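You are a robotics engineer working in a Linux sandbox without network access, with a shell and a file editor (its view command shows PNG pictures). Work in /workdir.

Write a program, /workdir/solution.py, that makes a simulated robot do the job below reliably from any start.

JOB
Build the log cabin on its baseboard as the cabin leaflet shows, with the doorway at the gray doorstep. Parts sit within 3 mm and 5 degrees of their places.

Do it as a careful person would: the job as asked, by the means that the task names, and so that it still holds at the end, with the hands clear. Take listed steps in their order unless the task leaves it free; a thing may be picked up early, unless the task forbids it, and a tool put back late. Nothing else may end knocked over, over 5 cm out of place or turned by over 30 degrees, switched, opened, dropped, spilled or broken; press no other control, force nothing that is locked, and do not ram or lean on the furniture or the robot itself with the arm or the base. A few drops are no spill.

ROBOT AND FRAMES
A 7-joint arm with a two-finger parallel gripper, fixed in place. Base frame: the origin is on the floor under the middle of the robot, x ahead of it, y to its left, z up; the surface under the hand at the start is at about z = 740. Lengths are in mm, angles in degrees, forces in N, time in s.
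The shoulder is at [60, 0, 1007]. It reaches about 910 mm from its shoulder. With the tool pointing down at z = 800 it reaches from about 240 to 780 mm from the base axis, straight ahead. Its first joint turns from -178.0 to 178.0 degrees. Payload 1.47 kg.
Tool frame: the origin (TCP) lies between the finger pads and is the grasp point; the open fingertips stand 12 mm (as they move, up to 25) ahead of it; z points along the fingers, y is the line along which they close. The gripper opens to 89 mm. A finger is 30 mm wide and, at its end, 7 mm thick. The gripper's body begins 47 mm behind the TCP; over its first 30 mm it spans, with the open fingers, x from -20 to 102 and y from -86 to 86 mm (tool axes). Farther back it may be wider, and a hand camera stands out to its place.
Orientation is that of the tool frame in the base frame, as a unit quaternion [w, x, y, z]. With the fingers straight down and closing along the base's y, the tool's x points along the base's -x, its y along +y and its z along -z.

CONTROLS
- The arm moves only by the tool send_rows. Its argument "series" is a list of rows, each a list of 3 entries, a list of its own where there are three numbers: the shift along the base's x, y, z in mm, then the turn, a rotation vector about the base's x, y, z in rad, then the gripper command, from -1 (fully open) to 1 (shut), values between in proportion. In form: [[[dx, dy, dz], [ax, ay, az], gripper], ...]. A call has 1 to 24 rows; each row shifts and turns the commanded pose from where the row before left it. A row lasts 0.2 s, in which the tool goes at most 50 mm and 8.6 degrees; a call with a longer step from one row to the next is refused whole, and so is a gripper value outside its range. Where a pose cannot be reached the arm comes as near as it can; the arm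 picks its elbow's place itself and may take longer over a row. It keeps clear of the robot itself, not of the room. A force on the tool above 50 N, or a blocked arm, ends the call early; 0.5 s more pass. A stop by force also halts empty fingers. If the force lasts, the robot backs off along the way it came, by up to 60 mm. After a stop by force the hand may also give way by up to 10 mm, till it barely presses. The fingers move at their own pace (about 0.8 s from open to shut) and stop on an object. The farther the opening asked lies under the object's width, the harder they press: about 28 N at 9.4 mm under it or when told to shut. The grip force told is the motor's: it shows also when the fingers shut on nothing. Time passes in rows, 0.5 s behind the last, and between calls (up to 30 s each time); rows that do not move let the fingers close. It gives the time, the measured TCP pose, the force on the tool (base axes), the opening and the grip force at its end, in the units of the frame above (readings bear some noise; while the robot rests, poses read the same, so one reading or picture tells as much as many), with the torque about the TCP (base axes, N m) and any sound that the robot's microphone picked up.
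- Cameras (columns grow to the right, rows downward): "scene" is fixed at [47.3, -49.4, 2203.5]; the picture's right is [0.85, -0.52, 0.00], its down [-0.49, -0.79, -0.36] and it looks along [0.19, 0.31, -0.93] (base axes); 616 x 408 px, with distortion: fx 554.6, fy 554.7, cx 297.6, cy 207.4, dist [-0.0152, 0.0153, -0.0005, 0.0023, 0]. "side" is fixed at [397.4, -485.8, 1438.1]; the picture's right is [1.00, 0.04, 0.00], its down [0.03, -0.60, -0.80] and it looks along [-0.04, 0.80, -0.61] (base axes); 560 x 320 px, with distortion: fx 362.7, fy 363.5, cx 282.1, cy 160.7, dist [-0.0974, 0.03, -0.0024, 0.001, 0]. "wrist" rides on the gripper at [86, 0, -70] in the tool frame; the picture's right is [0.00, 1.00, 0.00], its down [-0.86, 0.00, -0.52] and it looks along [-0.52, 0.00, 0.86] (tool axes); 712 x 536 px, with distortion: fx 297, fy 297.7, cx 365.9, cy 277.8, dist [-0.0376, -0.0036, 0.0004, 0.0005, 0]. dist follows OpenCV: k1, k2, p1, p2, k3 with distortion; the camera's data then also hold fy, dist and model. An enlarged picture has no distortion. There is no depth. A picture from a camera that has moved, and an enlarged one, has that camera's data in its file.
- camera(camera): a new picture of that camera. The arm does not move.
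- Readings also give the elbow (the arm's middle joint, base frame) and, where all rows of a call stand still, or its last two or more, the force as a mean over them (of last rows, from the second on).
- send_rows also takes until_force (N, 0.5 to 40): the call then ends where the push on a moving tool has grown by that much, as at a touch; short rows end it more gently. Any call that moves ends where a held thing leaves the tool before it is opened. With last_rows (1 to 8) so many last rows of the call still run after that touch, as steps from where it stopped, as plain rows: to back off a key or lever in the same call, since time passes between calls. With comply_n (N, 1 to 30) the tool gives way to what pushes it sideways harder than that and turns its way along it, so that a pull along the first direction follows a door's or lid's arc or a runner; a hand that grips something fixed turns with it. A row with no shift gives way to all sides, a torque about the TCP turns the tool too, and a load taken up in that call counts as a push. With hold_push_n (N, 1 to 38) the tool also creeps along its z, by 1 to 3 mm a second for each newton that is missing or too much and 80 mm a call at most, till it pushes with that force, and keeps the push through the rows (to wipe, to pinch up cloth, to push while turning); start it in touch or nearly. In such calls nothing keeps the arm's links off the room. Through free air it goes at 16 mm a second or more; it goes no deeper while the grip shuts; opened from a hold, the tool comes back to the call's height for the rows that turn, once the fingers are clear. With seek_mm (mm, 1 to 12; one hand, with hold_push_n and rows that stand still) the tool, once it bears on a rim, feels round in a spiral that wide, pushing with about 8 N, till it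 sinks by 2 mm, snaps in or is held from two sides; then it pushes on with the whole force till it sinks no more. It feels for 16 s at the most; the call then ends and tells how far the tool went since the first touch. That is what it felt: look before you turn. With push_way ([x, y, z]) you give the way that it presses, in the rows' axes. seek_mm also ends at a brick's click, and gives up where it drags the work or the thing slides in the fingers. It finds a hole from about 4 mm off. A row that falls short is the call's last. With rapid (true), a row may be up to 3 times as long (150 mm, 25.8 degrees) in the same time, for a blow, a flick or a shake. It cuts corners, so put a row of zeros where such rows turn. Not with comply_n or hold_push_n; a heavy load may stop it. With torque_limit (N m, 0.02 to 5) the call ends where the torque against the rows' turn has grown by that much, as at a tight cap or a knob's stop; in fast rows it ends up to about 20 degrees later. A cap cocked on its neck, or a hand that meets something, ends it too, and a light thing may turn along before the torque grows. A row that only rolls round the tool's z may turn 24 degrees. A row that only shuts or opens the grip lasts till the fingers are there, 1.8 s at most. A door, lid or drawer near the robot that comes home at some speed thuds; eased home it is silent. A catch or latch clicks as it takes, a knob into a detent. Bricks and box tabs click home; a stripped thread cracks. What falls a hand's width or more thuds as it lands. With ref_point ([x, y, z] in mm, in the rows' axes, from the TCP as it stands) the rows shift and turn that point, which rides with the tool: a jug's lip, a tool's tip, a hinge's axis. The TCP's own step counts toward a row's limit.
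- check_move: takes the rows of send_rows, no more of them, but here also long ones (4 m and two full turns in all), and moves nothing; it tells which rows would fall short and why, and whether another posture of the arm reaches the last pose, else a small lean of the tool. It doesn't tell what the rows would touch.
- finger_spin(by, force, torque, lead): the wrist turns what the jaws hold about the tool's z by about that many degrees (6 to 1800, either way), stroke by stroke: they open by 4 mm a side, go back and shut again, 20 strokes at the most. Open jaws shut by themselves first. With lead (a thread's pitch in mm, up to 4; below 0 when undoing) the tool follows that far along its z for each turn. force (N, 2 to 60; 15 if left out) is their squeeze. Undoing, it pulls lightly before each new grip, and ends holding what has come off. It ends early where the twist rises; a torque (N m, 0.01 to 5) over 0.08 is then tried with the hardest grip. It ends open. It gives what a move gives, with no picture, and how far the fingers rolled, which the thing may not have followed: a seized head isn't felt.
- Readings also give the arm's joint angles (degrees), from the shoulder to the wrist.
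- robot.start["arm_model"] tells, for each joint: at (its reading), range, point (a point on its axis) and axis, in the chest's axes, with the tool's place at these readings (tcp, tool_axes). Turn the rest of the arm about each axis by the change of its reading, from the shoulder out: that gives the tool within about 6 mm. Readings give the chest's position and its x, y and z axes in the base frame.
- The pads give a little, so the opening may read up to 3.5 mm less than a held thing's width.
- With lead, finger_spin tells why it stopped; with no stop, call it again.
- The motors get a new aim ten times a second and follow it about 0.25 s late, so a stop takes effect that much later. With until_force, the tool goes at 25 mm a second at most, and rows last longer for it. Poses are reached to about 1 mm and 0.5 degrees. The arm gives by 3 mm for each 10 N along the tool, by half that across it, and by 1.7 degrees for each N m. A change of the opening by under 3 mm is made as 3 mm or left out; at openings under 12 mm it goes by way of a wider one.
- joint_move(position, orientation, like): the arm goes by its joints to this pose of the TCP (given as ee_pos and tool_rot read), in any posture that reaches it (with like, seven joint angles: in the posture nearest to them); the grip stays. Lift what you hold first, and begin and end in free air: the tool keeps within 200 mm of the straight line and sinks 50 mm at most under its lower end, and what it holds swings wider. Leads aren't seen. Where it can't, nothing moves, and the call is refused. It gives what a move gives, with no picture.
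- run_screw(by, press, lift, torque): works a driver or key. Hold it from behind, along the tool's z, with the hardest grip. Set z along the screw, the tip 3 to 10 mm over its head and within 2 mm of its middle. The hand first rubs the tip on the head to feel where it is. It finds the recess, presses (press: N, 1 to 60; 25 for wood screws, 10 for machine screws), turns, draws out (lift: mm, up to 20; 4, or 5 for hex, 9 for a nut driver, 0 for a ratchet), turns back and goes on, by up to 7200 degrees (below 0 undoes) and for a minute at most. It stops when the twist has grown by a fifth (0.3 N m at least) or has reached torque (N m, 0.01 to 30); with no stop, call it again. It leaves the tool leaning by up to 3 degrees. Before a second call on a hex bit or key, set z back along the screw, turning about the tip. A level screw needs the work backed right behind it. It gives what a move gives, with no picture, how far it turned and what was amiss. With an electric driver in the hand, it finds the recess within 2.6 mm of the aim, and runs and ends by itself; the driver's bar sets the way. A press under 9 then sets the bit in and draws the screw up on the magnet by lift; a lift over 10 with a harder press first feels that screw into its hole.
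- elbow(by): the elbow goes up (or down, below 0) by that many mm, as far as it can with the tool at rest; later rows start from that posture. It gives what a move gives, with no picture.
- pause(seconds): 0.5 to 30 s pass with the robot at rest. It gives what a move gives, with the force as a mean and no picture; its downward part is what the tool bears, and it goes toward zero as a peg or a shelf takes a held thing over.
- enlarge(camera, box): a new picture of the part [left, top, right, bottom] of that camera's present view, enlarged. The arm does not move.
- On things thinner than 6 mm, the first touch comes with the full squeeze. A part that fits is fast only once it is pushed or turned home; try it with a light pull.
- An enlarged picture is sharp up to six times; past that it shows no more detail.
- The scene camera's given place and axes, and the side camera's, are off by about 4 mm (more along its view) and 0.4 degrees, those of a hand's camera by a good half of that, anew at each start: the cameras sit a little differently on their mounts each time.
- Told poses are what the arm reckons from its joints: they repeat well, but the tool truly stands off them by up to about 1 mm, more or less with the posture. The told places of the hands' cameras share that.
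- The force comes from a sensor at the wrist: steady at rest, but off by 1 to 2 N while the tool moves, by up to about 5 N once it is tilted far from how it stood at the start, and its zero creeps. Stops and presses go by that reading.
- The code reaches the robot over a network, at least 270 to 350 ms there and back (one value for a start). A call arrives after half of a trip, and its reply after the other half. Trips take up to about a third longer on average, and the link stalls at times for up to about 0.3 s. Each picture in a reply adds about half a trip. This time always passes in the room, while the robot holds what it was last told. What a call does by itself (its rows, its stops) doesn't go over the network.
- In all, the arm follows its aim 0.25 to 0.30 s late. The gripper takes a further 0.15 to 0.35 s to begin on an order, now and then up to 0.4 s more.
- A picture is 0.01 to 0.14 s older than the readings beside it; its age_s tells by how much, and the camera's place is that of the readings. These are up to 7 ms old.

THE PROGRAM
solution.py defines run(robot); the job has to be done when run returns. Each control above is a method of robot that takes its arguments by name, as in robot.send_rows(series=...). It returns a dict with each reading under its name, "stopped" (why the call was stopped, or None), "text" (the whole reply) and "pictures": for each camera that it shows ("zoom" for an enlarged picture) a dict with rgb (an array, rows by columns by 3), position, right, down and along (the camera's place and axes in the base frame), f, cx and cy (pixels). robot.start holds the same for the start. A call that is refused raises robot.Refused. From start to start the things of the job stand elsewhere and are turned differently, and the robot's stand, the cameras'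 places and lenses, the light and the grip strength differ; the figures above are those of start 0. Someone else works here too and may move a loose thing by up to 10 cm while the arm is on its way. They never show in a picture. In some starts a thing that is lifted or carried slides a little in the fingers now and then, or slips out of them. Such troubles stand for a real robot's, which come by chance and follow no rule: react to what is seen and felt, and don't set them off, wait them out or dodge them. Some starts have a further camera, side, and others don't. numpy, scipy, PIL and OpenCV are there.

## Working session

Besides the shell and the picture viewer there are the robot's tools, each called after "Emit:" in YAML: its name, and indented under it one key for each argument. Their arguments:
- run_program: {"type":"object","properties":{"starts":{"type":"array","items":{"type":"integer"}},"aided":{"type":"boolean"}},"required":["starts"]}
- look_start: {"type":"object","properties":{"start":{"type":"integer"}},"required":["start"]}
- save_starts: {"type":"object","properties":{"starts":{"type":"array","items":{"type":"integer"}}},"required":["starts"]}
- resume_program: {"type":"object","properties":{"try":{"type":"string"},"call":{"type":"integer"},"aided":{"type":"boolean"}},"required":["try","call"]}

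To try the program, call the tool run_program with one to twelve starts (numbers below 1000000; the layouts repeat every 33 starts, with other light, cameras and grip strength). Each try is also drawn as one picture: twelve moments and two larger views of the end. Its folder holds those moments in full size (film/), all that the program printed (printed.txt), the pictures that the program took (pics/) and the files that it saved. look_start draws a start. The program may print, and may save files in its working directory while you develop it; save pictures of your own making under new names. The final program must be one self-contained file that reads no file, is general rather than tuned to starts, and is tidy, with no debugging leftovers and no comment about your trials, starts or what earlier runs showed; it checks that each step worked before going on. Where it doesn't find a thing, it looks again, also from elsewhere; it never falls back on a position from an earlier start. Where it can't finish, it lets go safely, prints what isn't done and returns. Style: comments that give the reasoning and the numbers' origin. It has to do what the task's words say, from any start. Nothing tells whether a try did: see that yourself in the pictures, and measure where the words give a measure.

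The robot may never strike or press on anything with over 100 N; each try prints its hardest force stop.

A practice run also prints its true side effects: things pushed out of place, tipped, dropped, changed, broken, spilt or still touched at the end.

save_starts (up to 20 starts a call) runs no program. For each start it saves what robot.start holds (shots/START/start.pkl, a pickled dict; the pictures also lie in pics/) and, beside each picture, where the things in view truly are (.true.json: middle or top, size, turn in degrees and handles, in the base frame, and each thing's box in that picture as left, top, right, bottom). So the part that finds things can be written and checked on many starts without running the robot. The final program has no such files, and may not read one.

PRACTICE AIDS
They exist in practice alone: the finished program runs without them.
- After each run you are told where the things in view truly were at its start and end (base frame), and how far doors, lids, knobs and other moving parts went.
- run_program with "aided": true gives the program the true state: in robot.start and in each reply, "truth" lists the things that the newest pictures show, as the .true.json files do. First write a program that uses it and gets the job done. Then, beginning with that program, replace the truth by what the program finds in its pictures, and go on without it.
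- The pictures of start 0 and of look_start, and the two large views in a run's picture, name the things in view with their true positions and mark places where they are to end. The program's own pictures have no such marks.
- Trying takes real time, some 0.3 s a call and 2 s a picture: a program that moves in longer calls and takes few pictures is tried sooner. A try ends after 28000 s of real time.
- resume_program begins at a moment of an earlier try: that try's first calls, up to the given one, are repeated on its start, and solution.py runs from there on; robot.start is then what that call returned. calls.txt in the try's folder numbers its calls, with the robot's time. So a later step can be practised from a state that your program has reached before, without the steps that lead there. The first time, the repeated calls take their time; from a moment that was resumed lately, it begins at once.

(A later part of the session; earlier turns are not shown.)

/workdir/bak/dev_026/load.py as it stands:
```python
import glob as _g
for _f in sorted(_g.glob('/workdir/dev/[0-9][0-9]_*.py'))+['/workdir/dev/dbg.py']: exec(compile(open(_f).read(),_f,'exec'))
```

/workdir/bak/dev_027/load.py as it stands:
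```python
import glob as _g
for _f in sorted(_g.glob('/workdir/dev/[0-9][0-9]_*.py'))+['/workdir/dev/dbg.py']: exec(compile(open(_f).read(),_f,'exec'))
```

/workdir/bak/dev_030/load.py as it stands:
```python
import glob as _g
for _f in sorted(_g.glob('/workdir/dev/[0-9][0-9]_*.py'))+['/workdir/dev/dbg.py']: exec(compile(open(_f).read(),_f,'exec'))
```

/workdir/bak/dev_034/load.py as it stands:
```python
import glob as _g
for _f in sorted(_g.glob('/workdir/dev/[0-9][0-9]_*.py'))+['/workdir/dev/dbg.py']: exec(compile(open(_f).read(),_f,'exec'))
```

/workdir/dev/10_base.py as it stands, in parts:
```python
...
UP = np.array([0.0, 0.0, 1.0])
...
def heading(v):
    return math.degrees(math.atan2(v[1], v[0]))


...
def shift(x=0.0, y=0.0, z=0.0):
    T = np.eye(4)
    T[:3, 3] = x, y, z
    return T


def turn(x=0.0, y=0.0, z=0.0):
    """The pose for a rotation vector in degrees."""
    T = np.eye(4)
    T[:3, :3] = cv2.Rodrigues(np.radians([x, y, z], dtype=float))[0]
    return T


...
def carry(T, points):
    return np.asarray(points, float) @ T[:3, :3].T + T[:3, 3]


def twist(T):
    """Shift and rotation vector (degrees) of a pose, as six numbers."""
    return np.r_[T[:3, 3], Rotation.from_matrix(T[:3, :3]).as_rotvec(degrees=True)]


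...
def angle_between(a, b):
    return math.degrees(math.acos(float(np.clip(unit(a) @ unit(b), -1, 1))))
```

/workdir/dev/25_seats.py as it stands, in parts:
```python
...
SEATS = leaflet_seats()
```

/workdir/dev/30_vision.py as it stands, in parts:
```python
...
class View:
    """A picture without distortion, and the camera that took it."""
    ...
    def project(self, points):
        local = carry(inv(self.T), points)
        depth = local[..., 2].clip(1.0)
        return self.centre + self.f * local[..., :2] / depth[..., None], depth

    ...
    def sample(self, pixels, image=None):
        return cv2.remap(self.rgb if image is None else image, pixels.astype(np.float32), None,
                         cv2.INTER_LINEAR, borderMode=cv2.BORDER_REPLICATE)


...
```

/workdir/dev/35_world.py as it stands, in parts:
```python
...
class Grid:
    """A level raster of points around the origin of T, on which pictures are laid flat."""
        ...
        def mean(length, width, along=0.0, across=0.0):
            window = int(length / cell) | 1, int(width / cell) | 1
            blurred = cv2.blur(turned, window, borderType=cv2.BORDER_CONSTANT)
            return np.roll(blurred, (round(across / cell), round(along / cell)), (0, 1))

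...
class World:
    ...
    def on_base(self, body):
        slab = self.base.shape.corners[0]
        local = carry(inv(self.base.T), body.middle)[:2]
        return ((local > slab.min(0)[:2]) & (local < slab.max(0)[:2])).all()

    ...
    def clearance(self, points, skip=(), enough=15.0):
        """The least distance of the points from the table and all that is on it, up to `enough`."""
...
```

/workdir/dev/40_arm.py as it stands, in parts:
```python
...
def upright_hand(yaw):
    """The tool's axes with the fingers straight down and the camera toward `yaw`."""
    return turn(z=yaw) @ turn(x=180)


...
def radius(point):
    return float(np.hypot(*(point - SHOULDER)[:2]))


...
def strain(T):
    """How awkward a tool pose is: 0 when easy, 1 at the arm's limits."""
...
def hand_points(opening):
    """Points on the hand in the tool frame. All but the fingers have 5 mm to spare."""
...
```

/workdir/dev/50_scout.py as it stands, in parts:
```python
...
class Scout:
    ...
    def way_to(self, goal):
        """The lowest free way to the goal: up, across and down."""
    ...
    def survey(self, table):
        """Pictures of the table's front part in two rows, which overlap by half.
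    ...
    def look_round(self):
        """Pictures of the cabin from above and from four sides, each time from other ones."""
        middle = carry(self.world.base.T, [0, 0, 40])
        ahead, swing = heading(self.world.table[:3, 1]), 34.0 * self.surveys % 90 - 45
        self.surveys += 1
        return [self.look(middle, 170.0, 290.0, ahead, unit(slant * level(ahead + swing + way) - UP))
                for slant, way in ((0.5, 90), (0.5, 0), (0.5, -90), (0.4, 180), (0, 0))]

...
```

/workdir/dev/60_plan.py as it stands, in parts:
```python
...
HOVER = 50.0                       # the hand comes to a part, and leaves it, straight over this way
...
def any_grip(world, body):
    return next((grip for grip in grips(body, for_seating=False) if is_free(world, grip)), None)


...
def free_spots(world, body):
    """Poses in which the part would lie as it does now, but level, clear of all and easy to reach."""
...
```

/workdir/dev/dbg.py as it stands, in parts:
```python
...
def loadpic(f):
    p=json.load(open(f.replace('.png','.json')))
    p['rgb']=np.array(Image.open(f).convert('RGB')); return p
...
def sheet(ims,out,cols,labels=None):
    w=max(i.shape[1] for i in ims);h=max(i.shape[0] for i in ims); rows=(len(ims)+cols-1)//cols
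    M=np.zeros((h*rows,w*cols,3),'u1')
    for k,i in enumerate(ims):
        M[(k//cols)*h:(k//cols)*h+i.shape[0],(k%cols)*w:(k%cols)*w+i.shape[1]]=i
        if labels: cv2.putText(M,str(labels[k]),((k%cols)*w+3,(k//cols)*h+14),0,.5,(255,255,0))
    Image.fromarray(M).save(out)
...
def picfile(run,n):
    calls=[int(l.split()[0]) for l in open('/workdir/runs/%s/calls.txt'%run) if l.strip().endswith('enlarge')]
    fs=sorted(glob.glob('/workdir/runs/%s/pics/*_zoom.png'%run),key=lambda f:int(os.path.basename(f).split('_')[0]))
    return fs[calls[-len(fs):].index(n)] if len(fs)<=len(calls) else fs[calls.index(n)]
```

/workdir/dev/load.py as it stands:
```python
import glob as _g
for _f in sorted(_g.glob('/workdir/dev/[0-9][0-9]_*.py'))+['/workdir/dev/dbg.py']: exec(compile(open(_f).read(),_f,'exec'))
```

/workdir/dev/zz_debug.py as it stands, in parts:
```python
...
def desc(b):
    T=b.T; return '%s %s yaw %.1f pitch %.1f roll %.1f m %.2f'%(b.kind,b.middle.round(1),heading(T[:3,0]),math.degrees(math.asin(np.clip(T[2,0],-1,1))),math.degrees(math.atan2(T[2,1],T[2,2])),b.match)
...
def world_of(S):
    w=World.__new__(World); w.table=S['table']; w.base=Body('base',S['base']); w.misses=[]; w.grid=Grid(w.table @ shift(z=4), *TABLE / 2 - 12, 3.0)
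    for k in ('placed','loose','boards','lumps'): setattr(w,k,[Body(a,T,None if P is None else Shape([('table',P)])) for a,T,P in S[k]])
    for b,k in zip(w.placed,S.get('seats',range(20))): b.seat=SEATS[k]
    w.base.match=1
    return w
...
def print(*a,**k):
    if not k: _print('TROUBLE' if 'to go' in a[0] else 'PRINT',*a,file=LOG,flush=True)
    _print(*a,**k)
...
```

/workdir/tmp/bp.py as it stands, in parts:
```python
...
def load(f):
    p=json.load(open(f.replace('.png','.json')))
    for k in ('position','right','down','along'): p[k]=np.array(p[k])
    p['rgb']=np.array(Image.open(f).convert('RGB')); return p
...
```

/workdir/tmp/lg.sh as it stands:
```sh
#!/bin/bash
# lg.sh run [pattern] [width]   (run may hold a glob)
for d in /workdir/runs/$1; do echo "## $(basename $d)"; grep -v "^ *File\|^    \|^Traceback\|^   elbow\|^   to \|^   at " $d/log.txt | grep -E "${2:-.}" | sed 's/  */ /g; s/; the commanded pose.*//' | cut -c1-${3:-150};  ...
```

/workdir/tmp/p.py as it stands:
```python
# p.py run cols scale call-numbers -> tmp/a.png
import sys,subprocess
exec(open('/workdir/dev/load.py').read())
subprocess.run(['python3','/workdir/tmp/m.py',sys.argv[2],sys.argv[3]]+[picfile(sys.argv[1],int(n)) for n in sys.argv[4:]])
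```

```bash
cd /workdir; tmp/lg.sh "034_start8" "." 150 | awk '/fetch lower back/{p=1} p' | grep -v "^ *h \|^ee_pos\|^tool_rot" | head -90
```

```text
583 fetch lower back roof slat
589 examine slat [398. 114.7 759.5] yaw 138.6 pitch -0.0 roll -0.0 m 0.50
598 pick slat [397.4 114.1 759.5] yaw 138.6 pitch -0.0 roll -0.0 m 0.73 hold [-12. 0. 23.] lean 0 open 52.6 -> 32.8
601 line_up dhold [0.47, 0.11, -0.22, -0.0, 0.28, -0.09] m 0.75 dbase [-0.01, -0.01, 0.11] m 0.59
614 == lower back roof slat off 0.70 [ 0.7 -1. 1.7 0.8 0. 0.2] m 0.75 t 1087
614 fetch lower front roof slat
620 examine slat [435.9 157.2 759.5] yaw 138.6 pitch -0.0 roll -0.0 m 0.50
630 pick slat [435.2 157.2 759.5] yaw 138.6 pitch -0.0 roll -0.0 m 0.71 hold [-12. 0. 23.] lean 0 open 52.6 -> 32.8
634 line_up dhold [-0.07, 0.07, -0.14, -0.0, 0.11, 0.07] m 0.74 dbase [0.1, 0.03, -0.07] m 0.60
647 == lower front roof slat off 0.95 [ 1.6 2.3 -0.8 1. 0.2 0.1] m 0.77 t 1147
655 shove [379.1 303.7 867.6] [373.7 309.1 867.6]
662 == lower front roof slat off 0.83 [-0.1 2.4 -0.6 1.1 0.2 0.1] m 0.76 t 1174
662 fetch lower front roof slat
670 examine slat [293.8 392. 847.8] yaw -44.8 pitch -0.0 roll 31.6 m 0.76
677 == lower front roof slat off 0.78 [-0. 2.2 -0.9 1. 0.3 0. ] m 0.77 t 1194
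677 fetch upper back roof slat
684 examine slat [473.4 199.9 759.5] yaw 138.6 pitch 0.0 roll -0.0 m 0.49
694 pick slat [473.2 200. 759.5] yaw 138.7 pitch 0.0 roll -0.0 m 0.72 hold [-12. 0. 23.] lean 0 open 52.6 -> 32.8
698 line_up dhold [-0.15, 0.04, -0.13, 0.0, 0.12, 0.09] m 0.76 dbase [-0.29, 0.01, -0.04] m 0.65
711 == upper back roof slat off 0.57 [ 0.4 -0.8 1.5 0.7 -0.1 0.3] m 0.68 t 1254
711 fetch upper front roof slat
718 examine slat [510.9 242.4 759.5] yaw 138.6 pitch 0.0 roll -0.0 m 0.56
728 pick slat [511. 242.9 759.5] yaw 138.4 pitch 0.0 roll -0.0 m 0.77 hold [-12. 0. 23.] lean 0 open 44.6 -> 32.8
733 line_up dhold [0.71, 0.08, -0.22, -0.0, 0.33, -0.02] m 0.71 dbase [-0.06, -0.09, 0.05] m 0.76
TROUBLE With 1 parts to go: the upper front roof slat isn't to be seen in its seat.
747 stock: missing {'slat': 1} surplus {}
797 stock done: missing {} surplus {} ['slat [305.4 402.2 862.3] yaw -45.0 pitch -0.1 roll 12.3 m 0.67']
797 fetch upper front roof slat
803 examine slat [305.6 402.3 862.2] yaw -45.0 pitch -0.0 roll 13.5 m 0.67
812 pick slat [305.6 401.7 862.2] yaw -44.9 pitch -0.0 roll 13.5 m 0.57 hold [-12. 0. 23.] lean 14 open 44.6 -> 32.8
815 line_up dhold [0.79, 0.1, -0.21, -0.0, 0.34, 0.08] m 0.73 dbase [0.16, -0.06, 0.03] m 0.74
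827 == upper front roof slat off 0.91 [ 0.6 2.6 -0.4 1.1 0.2 0.1] m 0.67 t 1458
827 fetch upper front roof slat
833 examine slat [314.4 411.7 864.1] yaw -44.8 pitch 0.1 roll 31.9 m 0.68
839 == upper front roof slat off 0.84 [ 0.6 2.4 -0.4 -0.4 0.2 0.1] m 0.67 t 1474
847 shove [394.2 320.3 887.2] [366.5 347.8 887.2]
847 fetch upper front roof slat
TROUBLE With 1 parts to go: the roof slat isn't where it was seen.
855 stock: missing {'slat': 1} surplus {}
 short: from [ -9.2 403.2 1043.4 44.7 16.5 -14.9] [103.2, -22.8, 5.3, 131.4, -19.4, 61.3, 71.5] 
 short: from [ -91.2 485. 1043.2 44.7 16.5 -14.8] [161.3, -2.4, -44.8, 110.3, -24.7, 64.8, 81.0] 
 short: from [ -91.1 484.9 1043.1 44.7 16.5 -14.8] [161.3, -2.4, -44.8, 110.3, -24.7, 64.8, 81.0] 
 short: from [ -91.1 484.9 1043.1 44.7 16.5 -14.8] [161.3, -2.4, -44.8, 110.3, -24.7, 64.8, 81.0] 
 ! 876 joint_move the arm was blocked (arm near the robot's body)
 unwind 876 [161.0, -2.2, -44.9, 109.7, -23.5, 65.1, 76.8] [158.0, -0.3, -44.8, 107.7, -22.0, 71.1, 62.9] clock: 1540.7
915 stock done: missing {} surplus {} ['slat [303.7 438.8 831.7] yaw -31.1 pitch -38.3 roll 33.1 m 0.59']
915 fetch upper front roof slat
921 examine slat [303.9 438.8 831.8] yaw -31.0 pitch -38.3 roll 32.9 m 0.52
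929 shove [317.7 416.3 892.8] [338.2 436.9 892.8]
929 fetch upper back roof slat
935 examine slat [307.6 436.9 829.8] yaw -33.6 pitch -37.5 roll 31.9 m 0.42
944 pick slat [295.7 393.5 847.8] yaw -44.9 pitch -0.1 roll 30.8 m 0.65 hold [-12. 0. 23.] lean 31 open 52.6 -> 32.8
951 put slat [446.7 288. 758.8] yaw -135.0 pitch -0.1 roll -0.1 m 0.65
951 fetch lower front roof slat
958 examine slat [308.6 427.4 824.2] yaw -29.1 pitch -32.3 roll 34.7 m 0.62
966 shove [286.4 545.2 870.2] [307. 524.8 870.2]
966 fetch lower back roof slat
972 examine slat [308.8 427.2 823.8] yaw -28.7 pitch -32.5 roll 32.5 m 0.66
982 pick slat [308.8 427.2 823.8] yaw -28.5 pitch -32.5 roll 32.5 m 0.61 hold [-45.9 0. 83.3] lean 28 open 44.6 -> 32.8
TROUBLE With 4 parts to go: there is no room to set the roof slat down.
TROUBLE With 4 parts to go: there is no room to set the roof slat down.
TROUBLE With 4 parts to go: there is no room to set the roof slat down.
TROUBLE With 4 parts to go: there is no room to set the roof slat down.
TROUBLE With 4 parts to go: there is no room to set the roof slat down.
TROUBLE With 4 parts to go: there is no room to set the roof slat down.
TROUBLE With 4 parts to go: there is no room to set the roof slat down.
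TROUBLE With 4 parts to go: there is no room to set the roof slat down.
TROUBLE With 4 parts to go: there is no room to set the roof slat down.
TROUBLE With 4 parts to go: there is no room to set the roof slat down.
PRINT Not done: lower back roof slat, lower front roof slat, upper back roof slat, upper front roof slat.
END
```

```bash
cd /workdir; grep -n -A3 "short: from" runs/034_start8/log.txt | cut -c1-200 | head -40; sed -n '856,880p' runs/034_start8/calls.txt | cut -c1-120; grep -c "short: from" runs/034*/log.txt; grep "  ! " runs/034*/log.txt | cut -c1-200
```

```text
149:   short: from [  -9.2  403.2 1043.4   44.7   16.5  -14.9] [103.2, -22.8, 5.3, 131.4, -19.4, 61.3, 71.5] 
150-   to [-171.8  566.2 1043.9   44.7   16.5  -14.9] strain 0.00 
151-   at [ -91.2  485.1 1043.2   44.7   16.5  -14.8] [161.3, -2.4, -44.9, 110.3, -24.6, 64.9, 81.0] [-0.2, -0.1, 0.0]
152:   short: from [ -91.2  485.  1043.2   44.7   16.5  -14.8] [161.3, -2.4, -44.8, 110.3, -24.7, 64.8, 81.0] 
153-   to [-171.8  566.2 1043.9   44.7   16.5  -14.9] strain 0.00 
154-   at [ -91.1  484.9 1043.1   44.7   16.5  -14.8] [161.3, -2.4, -44.8, 110.3, -24.7, 64.8, 81.0] [-0.1, -0.1, 0.1]
155:   short: from [ -91.1  484.9 1043.1   44.7   16.5  -14.8] [161.3, -2.4, -44.8, 110.3, -24.7, 64.8, 81.0] 
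156-   to [-171.8  566.2 1043.9   44.7   16.5  -14.9] strain 0.00 
157-   at [ -91.1  484.9 1043.1   44.7   16.5  -14.8] [161.3, -2.4, -44.8, 110.3, -24.7, 64.8, 81.0] [-0.1, -0.2, 0.0]
158:   short: from [ -91.1  484.9 1043.1   44.7   16.5  -14.8] [161.3, -2.4, -44.8, 110.3, -24.7, 64.8, 81.0] 
159-   to [ -97.7  506.  1080.   107.3    0.    -0. ] strain 0.00 
160-   at [ -91.   485.8 1045.4   47.9   16.1  -14.2] [161.0, -2.2, -44.9, 109.7, -23.5, 65.1, 76.8] [-0.1, 0.2, 0.3]
161-   ! 876 joint_move the arm was blocked (arm near the robot's body); the commanded pose is now the measured one [-0.1, 0.3, 0.6]
856 1511.8 s send_rows
857 1513.0 s pause
858 1513.4 s enlarge
859 1515.7 s send_rows
860 1517.1 s pause
861 1517.4 s enlarge
862 1520.4 s send_rows
863 1521.7 s pause
864 1522.1 s enlarge
865 1525.4 s send_rows
866 1527.2 s elbow
867 1528.5 s pause
868 1528.8 s enlarge
869 1531.8 s send_rows
870 1533.0 s elbow
871 1534.1 s send_rows
872 1535.3 s elbow
873 1536.4 s send_rows
874 1537.5 s elbow
875 1539.0 s send_rows
876 1540.7 s joint_move
877 1544.6 s send_rows
878 1545.9 s pause
879 1546.2 s enlarge
880 1548.6 s send_rows
runs/034_start10/log.txt:0
runs/034_start27/log.txt:0
runs/034_start29/log.txt:0
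runs/034_start3/log.txt:0
runs/034_start32/log.txt:0
runs/034_start6/log.txt:0
runs/034_start7/log.txt:0
runs/034_start8/log.txt:4
runs/034_start29/log.txt:   ! 816 send_rows stopped in row 11: the held thing left the tool; the commanded pose is now the measured one [-0.5, -0.2, 0.1]
runs/034_start7/log.txt:   ! 765 send_rows stopped in row 4: the held thing left the tool; the commanded pose is now the measured one [-0.1, 0.1, 0.1]
runs/034_start7/log.txt:   ! 1132 send_rows stopped in row 1: the held thing left the tool; the commanded pose is now the measured one [-0.7, 0.1, 0.1]
runs/034_start7/log.txt:   ! 1297 send_rows stopped in row 21: the held thing left the tool; the commanded pose is now the measured one [-1.2, 0.6, -0.1]
runs/034_start8/log.txt:   ! 876 joint_move the arm was blocked (arm near the robot's body); the commanded pose is now the measured one [-0.1, 0.3, 0.6]
```

```bash
cd /workdir; cat > tmp/t42.py <<'EOF'
exec(open('/workdir/dev/load.py').read())
w=world_of('runs/034_start8/s0966.pkl')
b=[x for x in w.loose if w.on_base(x) and x.T[2,0]<-.3][0]; b.match=.66; print(desc(b), [desc(x) for x in w.loose])
b.T=shift(308.8,427.2,823.8)@turn(z=-28.7)@turn(y=32.5)@turn(x=32.5); print(desc(b))
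g=any_grip(w,b); print(g and twist(g.hold), g and twist(g.tool))
w.loose.remove(b); hand=hand_points(44)
for k,pose in zip(range(12),free_spots(w,b)):
    T=pose@inv(g.hold); way=[shift(z=3)@T@shift(z=-back) for back in (0,20,HOVER)]
    print(pose[:3,3],angle_between(T[:3,2],-UP),[round(strain(P),2) for P in way],[round(w.clearance(carry(P,hand),(),2),1) for P in way])
EOF
python3 tmp/t42.py; tmp/lg.sh "034_start29" "." 170 | awk '/fetch upper back/{p=1} p' | grep -v "^ *h \|^ee_pos\|^tool_rot" | head -50
```

```text
slat [308.6 427.4 824.2] yaw -29.1 pitch -32.3 roll 34.7 m 0.66 ['slat [337.9 436.5 864.3] yaw 135.1 pitch 0.1 roll 30.9 m 0.00', 'slat [446.7 288.  758.8] yaw -135.0 pitch -0.1 roll -0.1 m 0.00', 'slat [308.6 427.4 824.2] yaw -29.1 pitch -32.3 roll 34.7 m 0.66', 'slat [357.9 456.8 848. ] yaw 135.1 pitch -0.1 roll 31.0 m 0.00']
slat [308.8 427.2 823.8] yaw -28.7 pitch -32.5 roll 32.5 m 0.66
[ -45.89    0.     83.28   -0.   -135.     -0.  ] [-91.33  -0.    26.44   0.   135.     0.  ]
[474.74 231.37 751.5 ] 45.0 [np.float64(0.92), np.float64(0.91), np.float64(0.92)] [np.float64(1.1), np.float64(2.0), 2]
[474.74 231.37 751.5 ] 45.0 [np.float64(1.73), np.float64(2.0), np.float64(2.42)] [np.float64(-33.4), np.float64(-38.6), np.float64(-43.1)]
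[488.88 217.22 751.5 ] 45.0 [np.float64(0.87), np.float64(0.85), np.float64(0.83)] [np.float64(1.1), 2, 2]
[488.88 217.22 751.5 ] 45.0 [np.float64(1.8), np.float64(2.07), np.float64(2.48)] [np.float64(-33.4), np.float64(-38.6), np.float64(-43.1)]
[149.58 500.2  751.51] 45.0 [np.float64(0.51), np.float64(0.49), np.float64(0.45)] [np.float64(1.1), 2, 2]
[149.58 500.2  751.51] 45.0 [np.float64(1.82), np.float64(2.07), np.float64(2.47)] [np.float64(-0.4), np.float64(-13.1), np.float64(-20.9)]
[488.89 245.5  751.5 ] 45.0 [np.float64(0.94), np.float64(0.92), np.float64(0.9)] [np.float64(1.1), np.float64(2.0), 2]
[488.89 245.5  751.5 ] 45.0 [np.float64(2.11), np.float64(2.38), np.float64(2.8)] [np.float64(-44.3), np.float64(-44.1), np.float64(-44.3)]
[ 22.3  486.11 751.51] 45.0 [np.float64(1.2), np.float64(1.45), np.float64(1.83)] [np.float64(1.1), 2, 2]
[503.01 203.07 751.5 ] 45.0 [np.float64(0.82), np.float64(0.8), np.float64(0.78)] [np.float64(1.1), 2, 2]
[503.01 203.07 751.5 ] 45.0 [np.float64(1.87), np.float64(2.14), np.float64(2.56)] [np.float64(-33.4), np.float64(-38.6), np.float64(-43.1)]
[503.   174.79 751.5 ] 45.0 [np.float64(0.75), np.float64(0.73), np.float64(0.73)] [np.float64(1.1), 2, 2]
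769 fetch upper back roof slat
775 examine slat [ 419.6 -190.2 760.4] yaw 91.0 pitch 0.0 roll -0.0 m 0.57
784 pick slat [ 420. -190.1 760.4] yaw 90.6 pitch 0.0 roll -0.0 m 0.71 hold [-12. 0. 23.] lean 0 open 44.6 -> 32.6
787 line_up dhold [-0.07, 0.21, -0.23, -0.0, 0.35, -0.03] m 0.73 dbase [-0.3, -0.15, 0.02] m 0.75
799 == upper back roof slat off 0.52 [-0.7 1.4 -0.1 0.4 -0. 0.3] m 0.63 t 1453
799 fetch upper front roof slat
806 examine slat [ 476.7 -189.6 760.4] yaw 90.9 pitch 0.0 roll -0.0 m 0.57
815 pick slat [ 477.3 -189.8 760.4] yaw 90.9 pitch 0.0 roll -0.0 m 0.76 hold [-12. 0. 23.] lean 0 open 44.6 -> 32.6
 ! 816 send_rows stopped in row 11: the held thing left the tool
 SLIP at [ 452.5 -111.1 923.3] t 1485.1 since grip 7.1 opening 0.0
TROUBLE With 1 parts to go: stopped in row 11: the held thing left the tool
817 stock: missing {'slat': 1} surplus {}
851 stock done: missing {} surplus {} []
851 fetch upper front roof slat
857 == lower back roof slat off 0.43 [ 0.7 1. -0.3 0.2 -0.1 0.3] m 0.77 t 1555
864 == lower front roof slat off 0.47 [0.8 0.2 1.1 0.9 0.3 0. ] m 0.74 t 1565
870 == upper back roof slat off 0.50 [-0.8 1.3 -0.1 0.4 -0.2 0.4] m 0.62 t 1574
870 fetch upper front roof slat
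876 examine slat [466.9 -95.8 752.4] yaw 167.0 pitch 0.0 roll 0.0 m 0.62
TROUBLE With 1 parts to go: stopped in row 9: the force on the tool changed by as much as was asked
884 stock: missing {} surplus {}
 unwind 888 [-7.1, 30.0, -81.1, 84.5, 29.7, 90.2, -19.9] [-64.0, 10.4, -3.2, 85.7, 0.6, 83.9, -0.5] clock: 1609.4
 unwind 908 [-70.8, -25.2, 105.3, 84.9, 24.4, 87.9, -16.5] [48.8, 10.6, 3.3, 85.4, -0.4, 84.0, 0.3] clock: 1647.9
925 stock done: missing {} surplus {} []
925 fetch upper front roof slat
932 examine slat [466.8 -96.1 752.4] yaw 167.0 pitch 0.0 roll 0.0 m 0.54
TROUBLE With 1 parts to go: stopped in row 9: the force on the tool changed by as much as was asked
940 stock: missing {} surplus {}
975 stock done: missing {} surplus {} []
975 fetch upper front roof slat
982 examine slat [466.7 -95.9 752.4] yaw 167.0 pitch 0.0 roll 0.0 m 0.64
TROUBLE With 1 parts to go: stopped in row 9: the force on the tool changed by as much as was asked
990 stock: missing {} surplus {}
1025 stock done: missing {} surplus {} []
1025 fetch upper front roof slat
1032 examine slat [466.7 -95.9 752.4] yaw 167.0 pitch 0.0 roll 0.0 m 0.59
TROUBLE With 1 parts to go: stopped in row 9: the force on the tool changed by as much as was asked
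1040 stock: missing {} surplus {}
 unwind 1058 [-65.8, -19.7, 116.2, 85.1, 17.8, 86.1, -12.1] [59.5, 10.5, 3.6, 85.5, -0.6, 84.0, 0.5] clock: 1910.3
1081 stock done: missing {} surplus {} []
1081 fetch upper front roof slat
1088 examine slat [466.6 -96. 752.4] yaw 167.0 pitch 0.0 roll 0.0 m 0.60
TROUBLE With 1 parts to go: stopped in row 9: the force on the tool changed by as much as was asked
1096 stock: missing {} surplus {}
1133 stock done: missing {} surplus {} []
1133 fetch upper front roof slat
1140 examine slat [467.3 -96. 752.4] yaw 167.0 pitch 0.0 roll 0.0 m 0.64
TROUBLE With 1 parts to go: stopped in row 9: the force on the tool changed by as much as was asked
1148 stock: missing {} surplus {}
1184 stock done: missing {} surplus {} []
```

```bash
cd /workdir; sed -n '873,885p' runs/034_start29/calls.txt | cut -c1-100; grep enlarge runs/034_start29/calls.txt | awk '$1>868 && $1<885'; python3 tmp/p.py 034_start29 3 0.7 $(grep enlarge runs/034_start29/calls.txt | awk '$1>871 && $1<885 {print $1}')
```

```text
873 1579.1 s enlarge
874 1582.4 s send_rows
875 1583.8 s pause
876 1584.2 s enlarge
877 1586.4 s send_rows
878 1588.5 s send_rows
879 1590.0 s pause
880 1590.4 s enlarge
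881 1592.0 s send_rows
882 1594.7 s send_rows
883 1596.1 s pause
884 1599.0 s send_rows
885 1602.4 s send_rows
870 1574.0 s enlarge
873 1579.1 s enlarge
876 1584.2 s enlarge
880 1590.4 s enlarge
```

View /workdir/tmp/a.png

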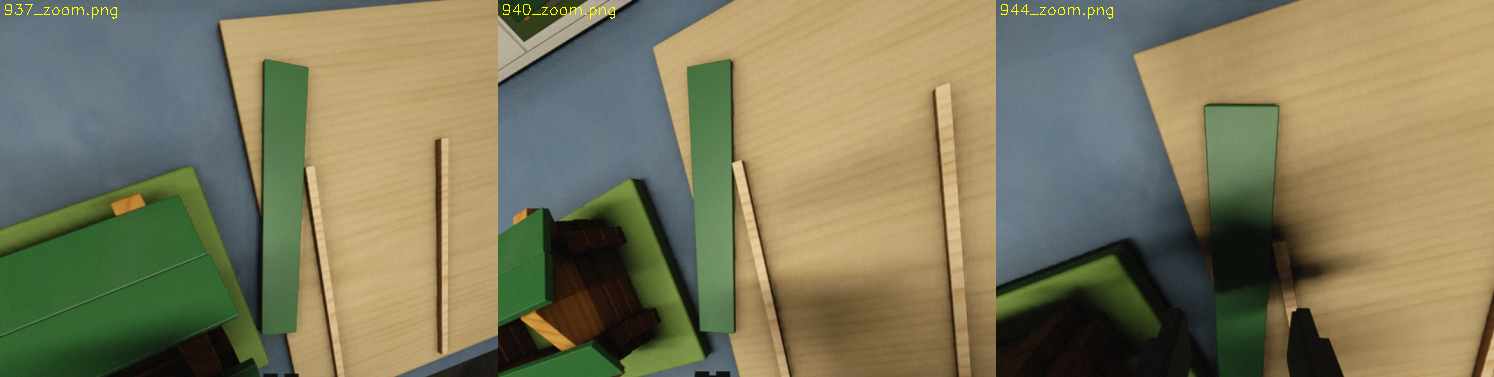

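```bash
cd /workdir; cat > tmp/t43.py <<'EOF'
exec(open('/workdir/dev/load.py').read())
ims=[]
for run in ('034_start29','034_start8','034_start3','034_start27','034_start6','034_start10'):
    f=sorted(glob.glob('runs/%s/s*.pkl'%run))[0]; S=pickle.load(open(f,'rb')); w=world_of(S)
    sl=[b for b in w.loose if b.kind=='slat']
    mid=np.mean([b.middle for b in sl],0); T=shift(*mid[:2],mid[2]-3)@turn(z=heading(sl[0].T[:3,0]))
    print(run,[(carry(inv(T),b.middle).round(1).tolist()) for b in sl],[twist(inv(B.T)@T)[[0,1,5]].round(0).tolist() for B in w.boards if np.linalg.norm(B.middle-mid)<200])
    calls=[int(l.split()[0]) for l in open('runs/%s/calls.txt'%run) if l.strip().endswith('enlarge')][:10]
    vs=[View(loadpic(picfile(run,c)),89.,S['mount'],S['cast']) for c in calls]
    v=min(vs,key=lambda v:np.linalg.norm(v.project(mid)[0]-np.array(v.rgb.shape[1::-1])/2))
    g=Grid(T,120,140,0.5); im=v.sample(v.project(g.points)[0]).clip(0,255).astype('u1').copy()
    for x in (-60,60):
        cv2.rectangle(im,(int((x-4+120)*2),(140-115)*2),(int((x+4+120)*2),(140+115)*2),(255,0,0),1)
    ims.append(im)
sheet(ims,'tmp/a.png',3)
EOF
python3 tmp/t43.py
```

```text
034_start29 [[-0.0, 28.5, 3.0], [-0.2, 85.7, 3.0], [0.1, -28.8, 3.0], [0.1, -85.4, 3.0]] [[-35.0, -42.0, -0.0]]
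034_start8 [[0.0, 28.6, 3.0], [0.1, 85.5, 3.0], [-0.2, -85.8, 3.0], [0.0, -28.3, 3.0]] [[-35.0, -43.0, 0.0]]
034_start3 [[0.1, 85.7, 3.0], [-0.1, -85.8, 3.0], [0.0, 28.6, 3.0], [-0.1, -28.5, 3.0]] [[-35.0, -43.0, 0.0]]
034_start27 [[0.0, -28.5, 3.0], [-0.1, 85.6, 3.0], [-0.1, 28.7, 3.0], [0.1, -85.8, 3.0]] [[-35.0, -43.0, -0.0]]
034_start6 [[-0.2, 28.4, 3.0], [0.1, -28.6, 3.0], [0.1, -85.5, 3.0], [0.0, 85.7, 3.0]] [[-36.0, -43.0, 180.0]]
034_start10 [[0.1, 28.7, 3.0], [0.0, 85.5, 3.0], [0.1, -28.2, 3.0], [-0.2, -86.0, 3.0]] [[-35.0, -42.0, 0.0]]
```

View /workdir/tmp/a.png

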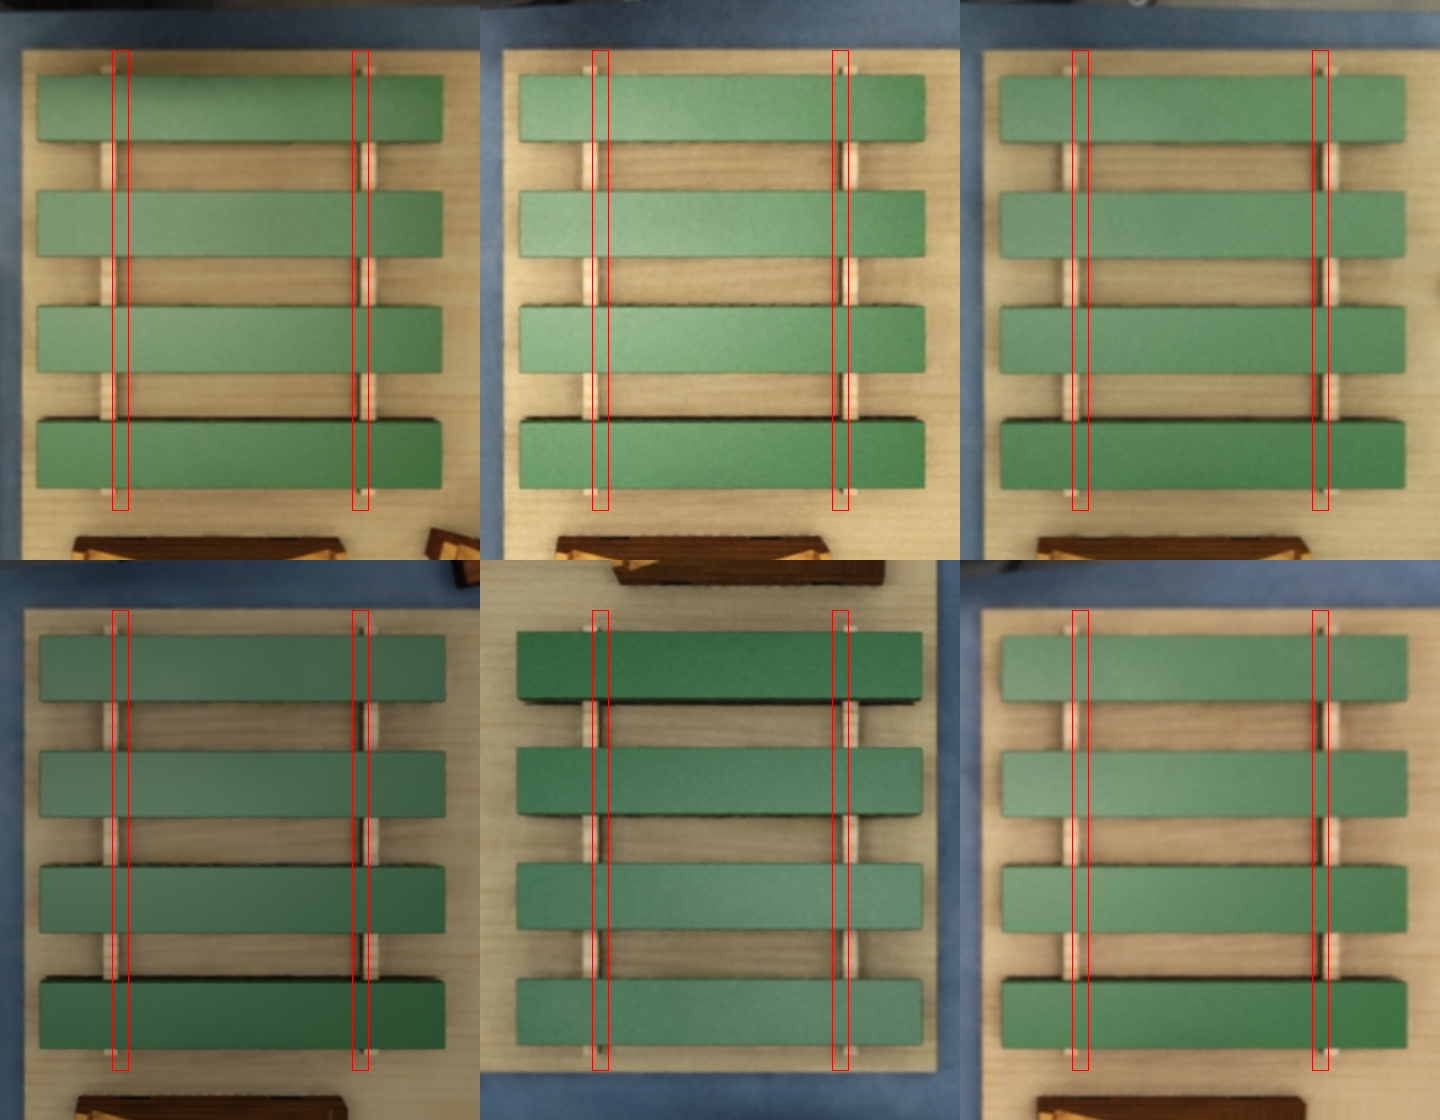

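```bash
cd /workdir; tmp/lg.sh "034_start7" "." 170 | grep -v "^ *h \|^ee_pos\|^tool_rot" | awk '/fetch upper back/{p=1} p' | head -100; grep -n "things" dev/[0-9]*.py | grep -v '"""'
```

```text
749 fetch upper back roof slat
756 examine slat [ 385. -326.3 760.2] yaw 95.0 pitch 0.0 roll -0.0 m 0.59
 ! 765 send_rows stopped in row 4: the held thing left the tool
 SLIP at [ 385.6 -338.3 824. ] t 1311.3 since grip 3.0 opening 0.0
TROUBLE With 2 parts to go: stopped in row 4: the held thing left the tool
766 stock: missing {'slat': 1} surplus {}
 unwind 787 [-99.3, -12.3, 147.7, 85.3, 6.7, 84.3, -4.7] [50.4, 10.5, 2.8, 85.6, -0.4, 83.9, 0.2] clock: 1349.6
805 stock done: missing {} surplus {} []
805 fetch upper back roof slat
811 == lower back roof slat off 0.60 [ 1.1 1.3 -0.5 0.9 0.2 0.5] m 0.78 t 1391
817 == lower front roof slat off 0.71 [0.8 0.6 1.9 1. 0.3 0.5] m 0.75 t 1399
817 fetch upper back roof slat
824 examine slat [ 379.6 -327.2 760.2] yaw 89.9 pitch 0.0 roll -0.0 m 0.62
833 pick slat [ 379. -327. 760.2] yaw 89.6 pitch 0.0 roll -0.0 m 0.76 hold [-12. 0. 23.] lean 0 open 44.6 -> 32.8
837 line_up dhold [0.55, -0.41, -0.16, 0.0, 0.41, 0.16] m 0.74 dbase [0.14, 0.09, 0.01] m 0.73
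TROUBLE With 2 parts to go: the upper back roof slat isn't to be seen in its seat.
852 stock: missing {'slat': 1} surplus {}
 unwind 856 [79.0, -11.7, -150.0, 85.7, -5.8, 84.3, 3.9] [-72.1, 10.6, -3.2, 85.5, 0.6, 84.1, -0.4] clock: 1474.8
907 stock done: missing {} surplus {} ['slat [435.5 -56.5 863.2] yaw -99.8 pitch 0.1 roll -12.6 m 0.64']
907 fetch upper back roof slat
913 examine slat [435.1 -56.3 862.7] yaw -99.8 pitch -0.0 roll -13.5 m 0.69
922 pick slat [435. -56.6 862.7] yaw -100.1 pitch -0.0 roll -13.5 m 0.71 hold [-12. 0. 23.] lean 13 open 44.6 -> 32.8
926 line_up dhold [0.81, -0.06, 0.14, 0.0, -0.21, 0.13] m 0.77 dbase [-0.17, 0.01, -0.03] m 0.77
TROUBLE With 2 parts to go: the baseboard isn't where it was seen.
TROUBLE With 2 parts to go: there is no free way for the hand.
990 stock: missing {} surplus {}
1059 stock done: missing {} surplus {} ['slat [415.5 -53. 882.8] yaw 79.6 pitch -0.1 roll 126.7 m 0.46']
1059 fetch upper back roof slat
TROUBLE With 2 parts to go: the roof slat isn't where it was seen.
1066 stock: missing {'slat': 1} surplus {}
1119 stock done: missing {} surplus {} ['slat [415.5 -53. 882.8] yaw 79.6 pitch 0.0 roll 126.1 m 0.48']
1119 fetch upper back roof slat
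1125 examine slat [419.6 -53.7 867.3] yaw 79.6 pitch 0.2 roll -159.0 m 0.62
 ! 1132 send_rows stopped in row 1: the held thing left the tool
 SLIP at [431.7 -43.9 895.3] t 1946.9 since grip 358.0 opening 0.0
TROUBLE With 2 parts to go: the fingers shut to 0 mm on the roof slat.
1134 stock: missing {} surplus {}
1183 stock done: missing {} surplus {} ['slat [456.8 -59.5 835.8] yaw 79.3 pitch -0.0 roll 143.3 m 0.69']
1183 fetch upper back roof slat
1189 examine slat [456.7 -59.4 850.6] yaw 79.3 pitch -0.0 roll 39.8 m 0.66
TROUBLE With 2 parts to go: the fingers shut to 0 mm on the roof slat.
1198 stock: missing {} surplus {}
1248 stock done: missing {} surplus {} ['slat [424.4 -54.6 865.2] yaw -100.7 pitch 0.0 roll 147.8 m 0.73']
1248 fetch upper back roof slat
1254 examine slat [424.3 -54.7 864.7] yaw -100.7 pitch -0.1 roll 149.0 m 0.74
1260 == upper back roof slat off 0.55 [-0.1 1.7 0. 0.4 0.2 0.4] m 0.73 t 2162
1260 fetch upper front roof slat
1266 == lower back roof slat off 0.66 [ 1.4 1.3 -0.6 0. 0.2 0.4] m 0.77 t 2170
1273 == lower front roof slat off 0.31 [ 0.8 -0.4 0.2 0.9 0.3 0.3] m 0.76 t 2180
1279 == upper back roof slat off 0.49 [-0.1 1.4 0.3 0.3 0. 0.3] m 0.71 t 2188
1279 fetch upper front roof slat
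1286 examine slat [ 441.7 -321.2 760.2] yaw 95.0 pitch 0.0 roll -0.0 m 0.55
1296 pick slat [ 441.9 -322. 760.2] yaw 95.1 pitch 0.0 roll -0.0 m 0.75 hold [-12. 0. 23.] lean 0 open 44.6 -> 32.8
 ! 1297 send_rows stopped in row 21: the held thing left the tool
 SLIP at [403.7 -85.2 947.8] t 2220.3 since grip 8.3 opening 0.0
TROUBLE With 1 parts to go: stopped in row 21: the held thing left the tool
1298 stock: missing {'slat': 1} surplus {}
TROUBLE With 1 parts to go: there is no free way for the hand.
1309 stock: missing {'slat': 1} surplus {}
1345 stock done: missing {} surplus {} []
1345 fetch upper front roof slat
1353 == lower back roof slat off 0.63 [ 1.5 1.2 0. -0.1 0.2 0.3] m 0.74 t 2306
1359 == lower front roof slat off 0.21 [0.5 0.1 0.2 1. 0.3 0.1] m 0.76 t 2315
1365 == upper back roof slat off 0.39 [-0.3 1.1 0.3 0.3 -0. 0.2] m 0.72 t 2324
1365 fetch upper front roof slat
1371 examine slat [ 500.9 -156.3 748.9] yaw 55.1 pitch -2.8 roll -3.3 m 0.61
1380 pick slat [ 499.9 -155.9 748.9] yaw 54.8 pitch -2.8 roll -3.3 m 0.72 hold [-41.2 -0. 32.9] lean 13 open 38.6 -> 33.3
1383 line_up dhold [-1.21, -0.06, -0.56, 0.0, 1.13, 0.01] m 0.64 dbase [0.4, -0.48, 0.14] m 0.69
1395 == upper front roof slat off 0.47 [-0.6 0.8 1. 0.9 0.1 0.2] m 0.75 t 2376
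1395 fetch nothing
1401 == lower back roof slat off 0.46 [ 1.1 0.8 0. -0. -0. 0.2] m 0.77 t 2386
1407 == lower front roof slat off 0.22 [ 0.5 0.4 -0.2 0. 0.3 -0.1] m 0.78 t 2394
1413 == upper back roof slat off 0.31 [-0.4 0.8 0.3 0.2 -0.1 0.2] m 0.71 t 2401
1420 == upper front roof slat off 0.49 [-0.5 1. 0.9 0.9 0.1 0.1] m 0.75 t 2410
PRINT The cabin is built; each part was seen in its seat.
END
dev/35_world.py:225:    def things(self):
dev/35_world.py:296:        bodies = [body for body in self.things + self.lumps if body not in skip]
dev/35_world.py:499:        for body in self.things + self.lumps:
```

```bash
cd /workdir; awk '$1>=926 && $1<=992 {printf "%s:%s ", $1, $4}' runs/034_start7/calls.txt; python3 tmp/p.py 034_start7 3 0.7 $(grep enlarge runs/034_start7/calls.txt | awk '$1>=926 && $1<=945 {print $1}' | head -6)
```

```text
926:enlarge 927:send_rows 928:send_rows 929:send_rows 930:send_rows 931:send_rows 932:send_rows 933:send_rows 934:pause 935:enlarge 936:send_rows 937:pause 938:enlarge 939:pause 940:send_rows 941:elbow 942:pause 943:enlarge 944:send_rows 945:pause 946:enlarge 947:send_rows 948:pause 949:pause 950:enlarge 951:pause 952:send_rows 953:elbow 954:pause 955:enlarge 956:send_rows 957:pause 958:pause 959:enlarge 960:send_rows 961:pause 962:pause 963:enlarge 964:send_rows 965:pause 966:pause 967:enlarge 968:send_rows 969:elbow 970:pause 971:enlarge 972:send_rows 973:pause 974:enlarge 975:send_rows 976:pause 977:enlarge 978:send_rows 979:pause 980:pause 981:enlarge 982:send_rows 983:elbow 984:pause 985:enlarge 986:send_rows 987:elbow 988:pause 989:pause 990:enlarge 991:send_rows 992:elbow 
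```

View /workdir/tmp/a.png

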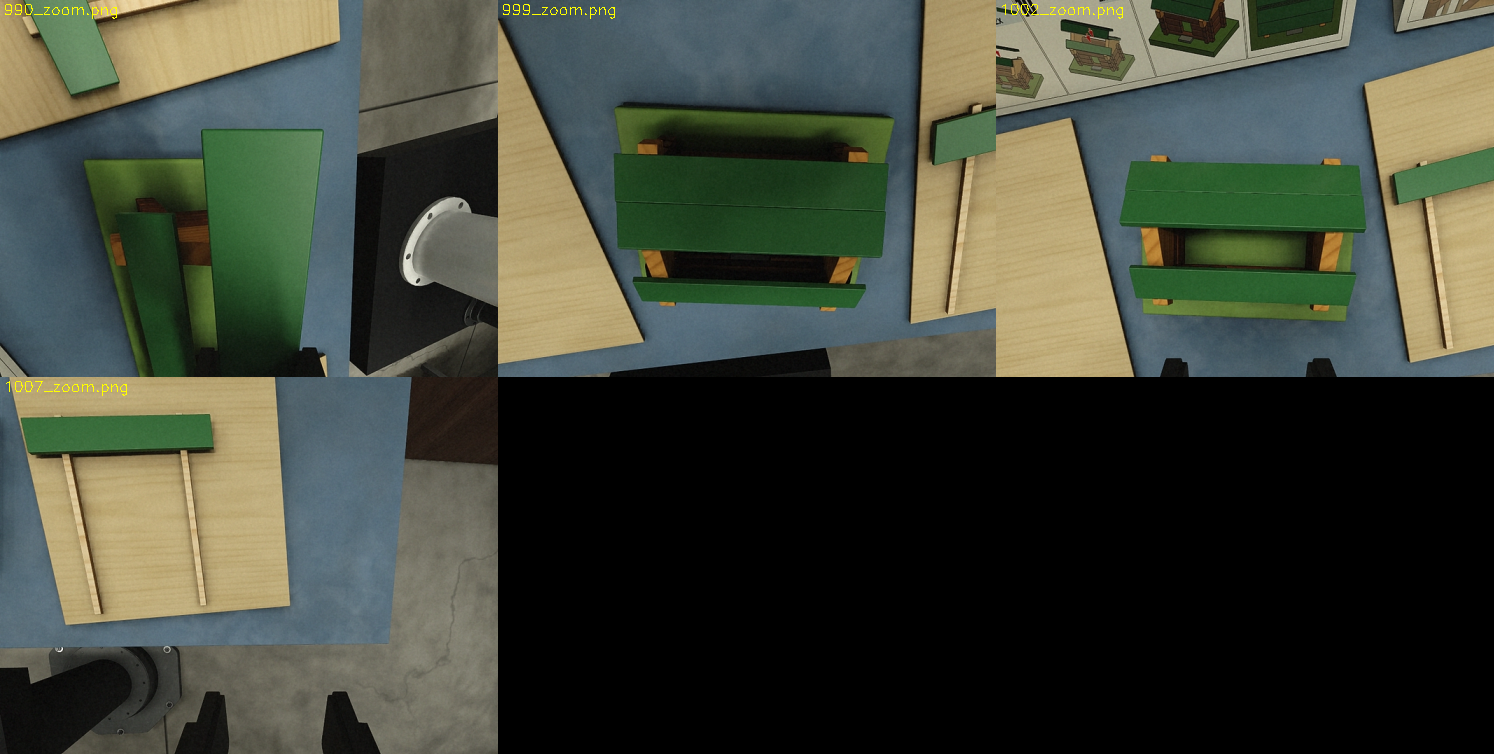

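```bash
cd /workdir; cat > tmp/t44.py <<'EOF'
# way_to Monte-Carlo over survey and look-round vantages
exec(open('/workdir/dev/load.py').read())
import sys
class FA(Arm):
    def __init__(s,T): s.aim=T; s.readings={'opening':40.,'joint angles':[0]*7}
    @property
    def stance(s): return stance(s.aim)
class FS(Scout):
    def __init__(s,w): s.world=w; s.held=None; s.surveys=1; s.arm=FA(shift(450,0,1060)@upright_hand(0)); s.bad=0; s.n=0; s.arm.__class__.pose=property(lambda a:a.aim)
    def travel(s,T):
        s.n+=1
        try: way=s.way_to(T)
        except Trouble:
            s.bad+=1; print('  no way',stance(s.arm.aim).round(),'%.2f r%.0f'%(strain(s.arm.aim),radius(s.arm.aim[:3,3])),stance(T).round(),'%.2f r%.0f'%(strain(T),radius(T[:3,3])))
        s.arm.aim=T
    def shot(s,p): return None
for run in sys.argv[1:]:
    f=sorted(glob.glob('runs/%s/s*.pkl'%run))[-3]; s=FS(world_of(f))
    for k in range(8): s.survey(s.world.table); s.look_round() if k%2 else None
    print(run,s.n,s.bad)
EOF
python3 tmp/t44.py 034_start7 034_start8 034_start29 034_start3 2>&1 | tail -30
```

```text
  no way [ 248.  -90. 1060.   -2.   10.  -10.] 0.53 r208 [ 195.  232. 1047.    1.   -6.  -20.] 0.00 r268
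  no way [ 207. -103. 1098.   -2.   11.  -17.] 0.81 r180 [ 186.  182. 1045.   -1.    3.  -22.] 0.77 r221
034_start7 100 2
034_start8 100 0
034_start29 100 0
034_start3 100 0
```

```bash
cd /workdir; cat > tmp/t45.py <<'EOF'
exec(open('/workdir/dev/load.py').read())
R=pickle.load(open('/workdir/tmp/r1.pkl','rb'))+pickle.load(open('/workdir/tmp/r2.pkl','rb'))
under={0:[],1:[],2:[0,1],3:[0],4:[1],5:[2,3],6:[2,4],7:[5,6],8:[5],9:[6],10:[7,8],11:[7,9],12:[10,11],13:[10,11],14:[12,13],15:[12,13]}
X=[];Y=[];K=[]
for run in dict.fromkeys(r['run'] for r in R):
    rs={r['k']:r for r in R if r['run']==run}
    for k in under:
        if k not in rs: continue
        r=rs[k]; d=np.mean([rs[j]['P'][:2]-rs[j]['A'] for j in under[k] if j in rs] or [np.zeros(2)],0)
        aim=.5*r['prev']+.5*r['Lc']+.5*d; lk=r['look']; M=np.array([lk,[-lk[1],lk[0]]])
        X.append([M@aim,M@r['Lb'],M@d]); Y.append(M@r['P'][:2]); K.append(SEATS[k].kind)
X=np.array(X);Y=np.array(Y);K=np.array(K)
for i,nm in enumerate(('along','across')):
    A=np.c_[X[:,:,i],np.ones(len(X))]; c=np.linalg.lstsq(A,Y[:,i],rcond=None)[0]; print(nm,'aim,Lb,drift,1',c,'res',(Y[:,i]-A@c).std())
    e=Y[:,i]-X[:,0,i]
    for kind in ('end','long','door','gable'):
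        m=K==kind; print('   ',kind,'P-aim %.2f+-%.2f'%(e[m].mean(),e[m].std()),'Lb %.2f+-%.2f'%(X[m,1,i].mean(),X[m,1,i].std()),'corr %.2f'%np.corrcoef(e[m],X[m,1,i])[0,1])
EOF
python3 tmp/t45.py
```

```text
along aim,Lb,drift,1 [ 0.9  -0.59  0.09 -0.44] res 0.5513425037384113
    end P-aim 0.03+-0.53 Lb -0.68+-0.32 corr -0.19
    long P-aim -0.67+-0.49 Lb 0.07+-0.29 corr -0.48
    door P-aim -0.25+-0.64 Lb -0.30+-0.55 corr -0.27
    gable P-aim 0.18+-0.55 Lb -0.65+-0.34 corr -0.24
across aim,Lb,drift,1 [ 1.02 -0.85  0.02  0.07] res 0.6254670989741082
    end P-aim 0.24+-0.47 Lb -0.14+-0.28 corr -0.32
    long P-aim 0.16+-0.87 Lb -0.15+-0.30 corr -0.37
    door P-aim 0.16+-0.76 Lb -0.03+-0.38 corr -0.41
    gable P-aim -0.09+-0.59 Lb -0.03+-0.37 corr -0.69
```

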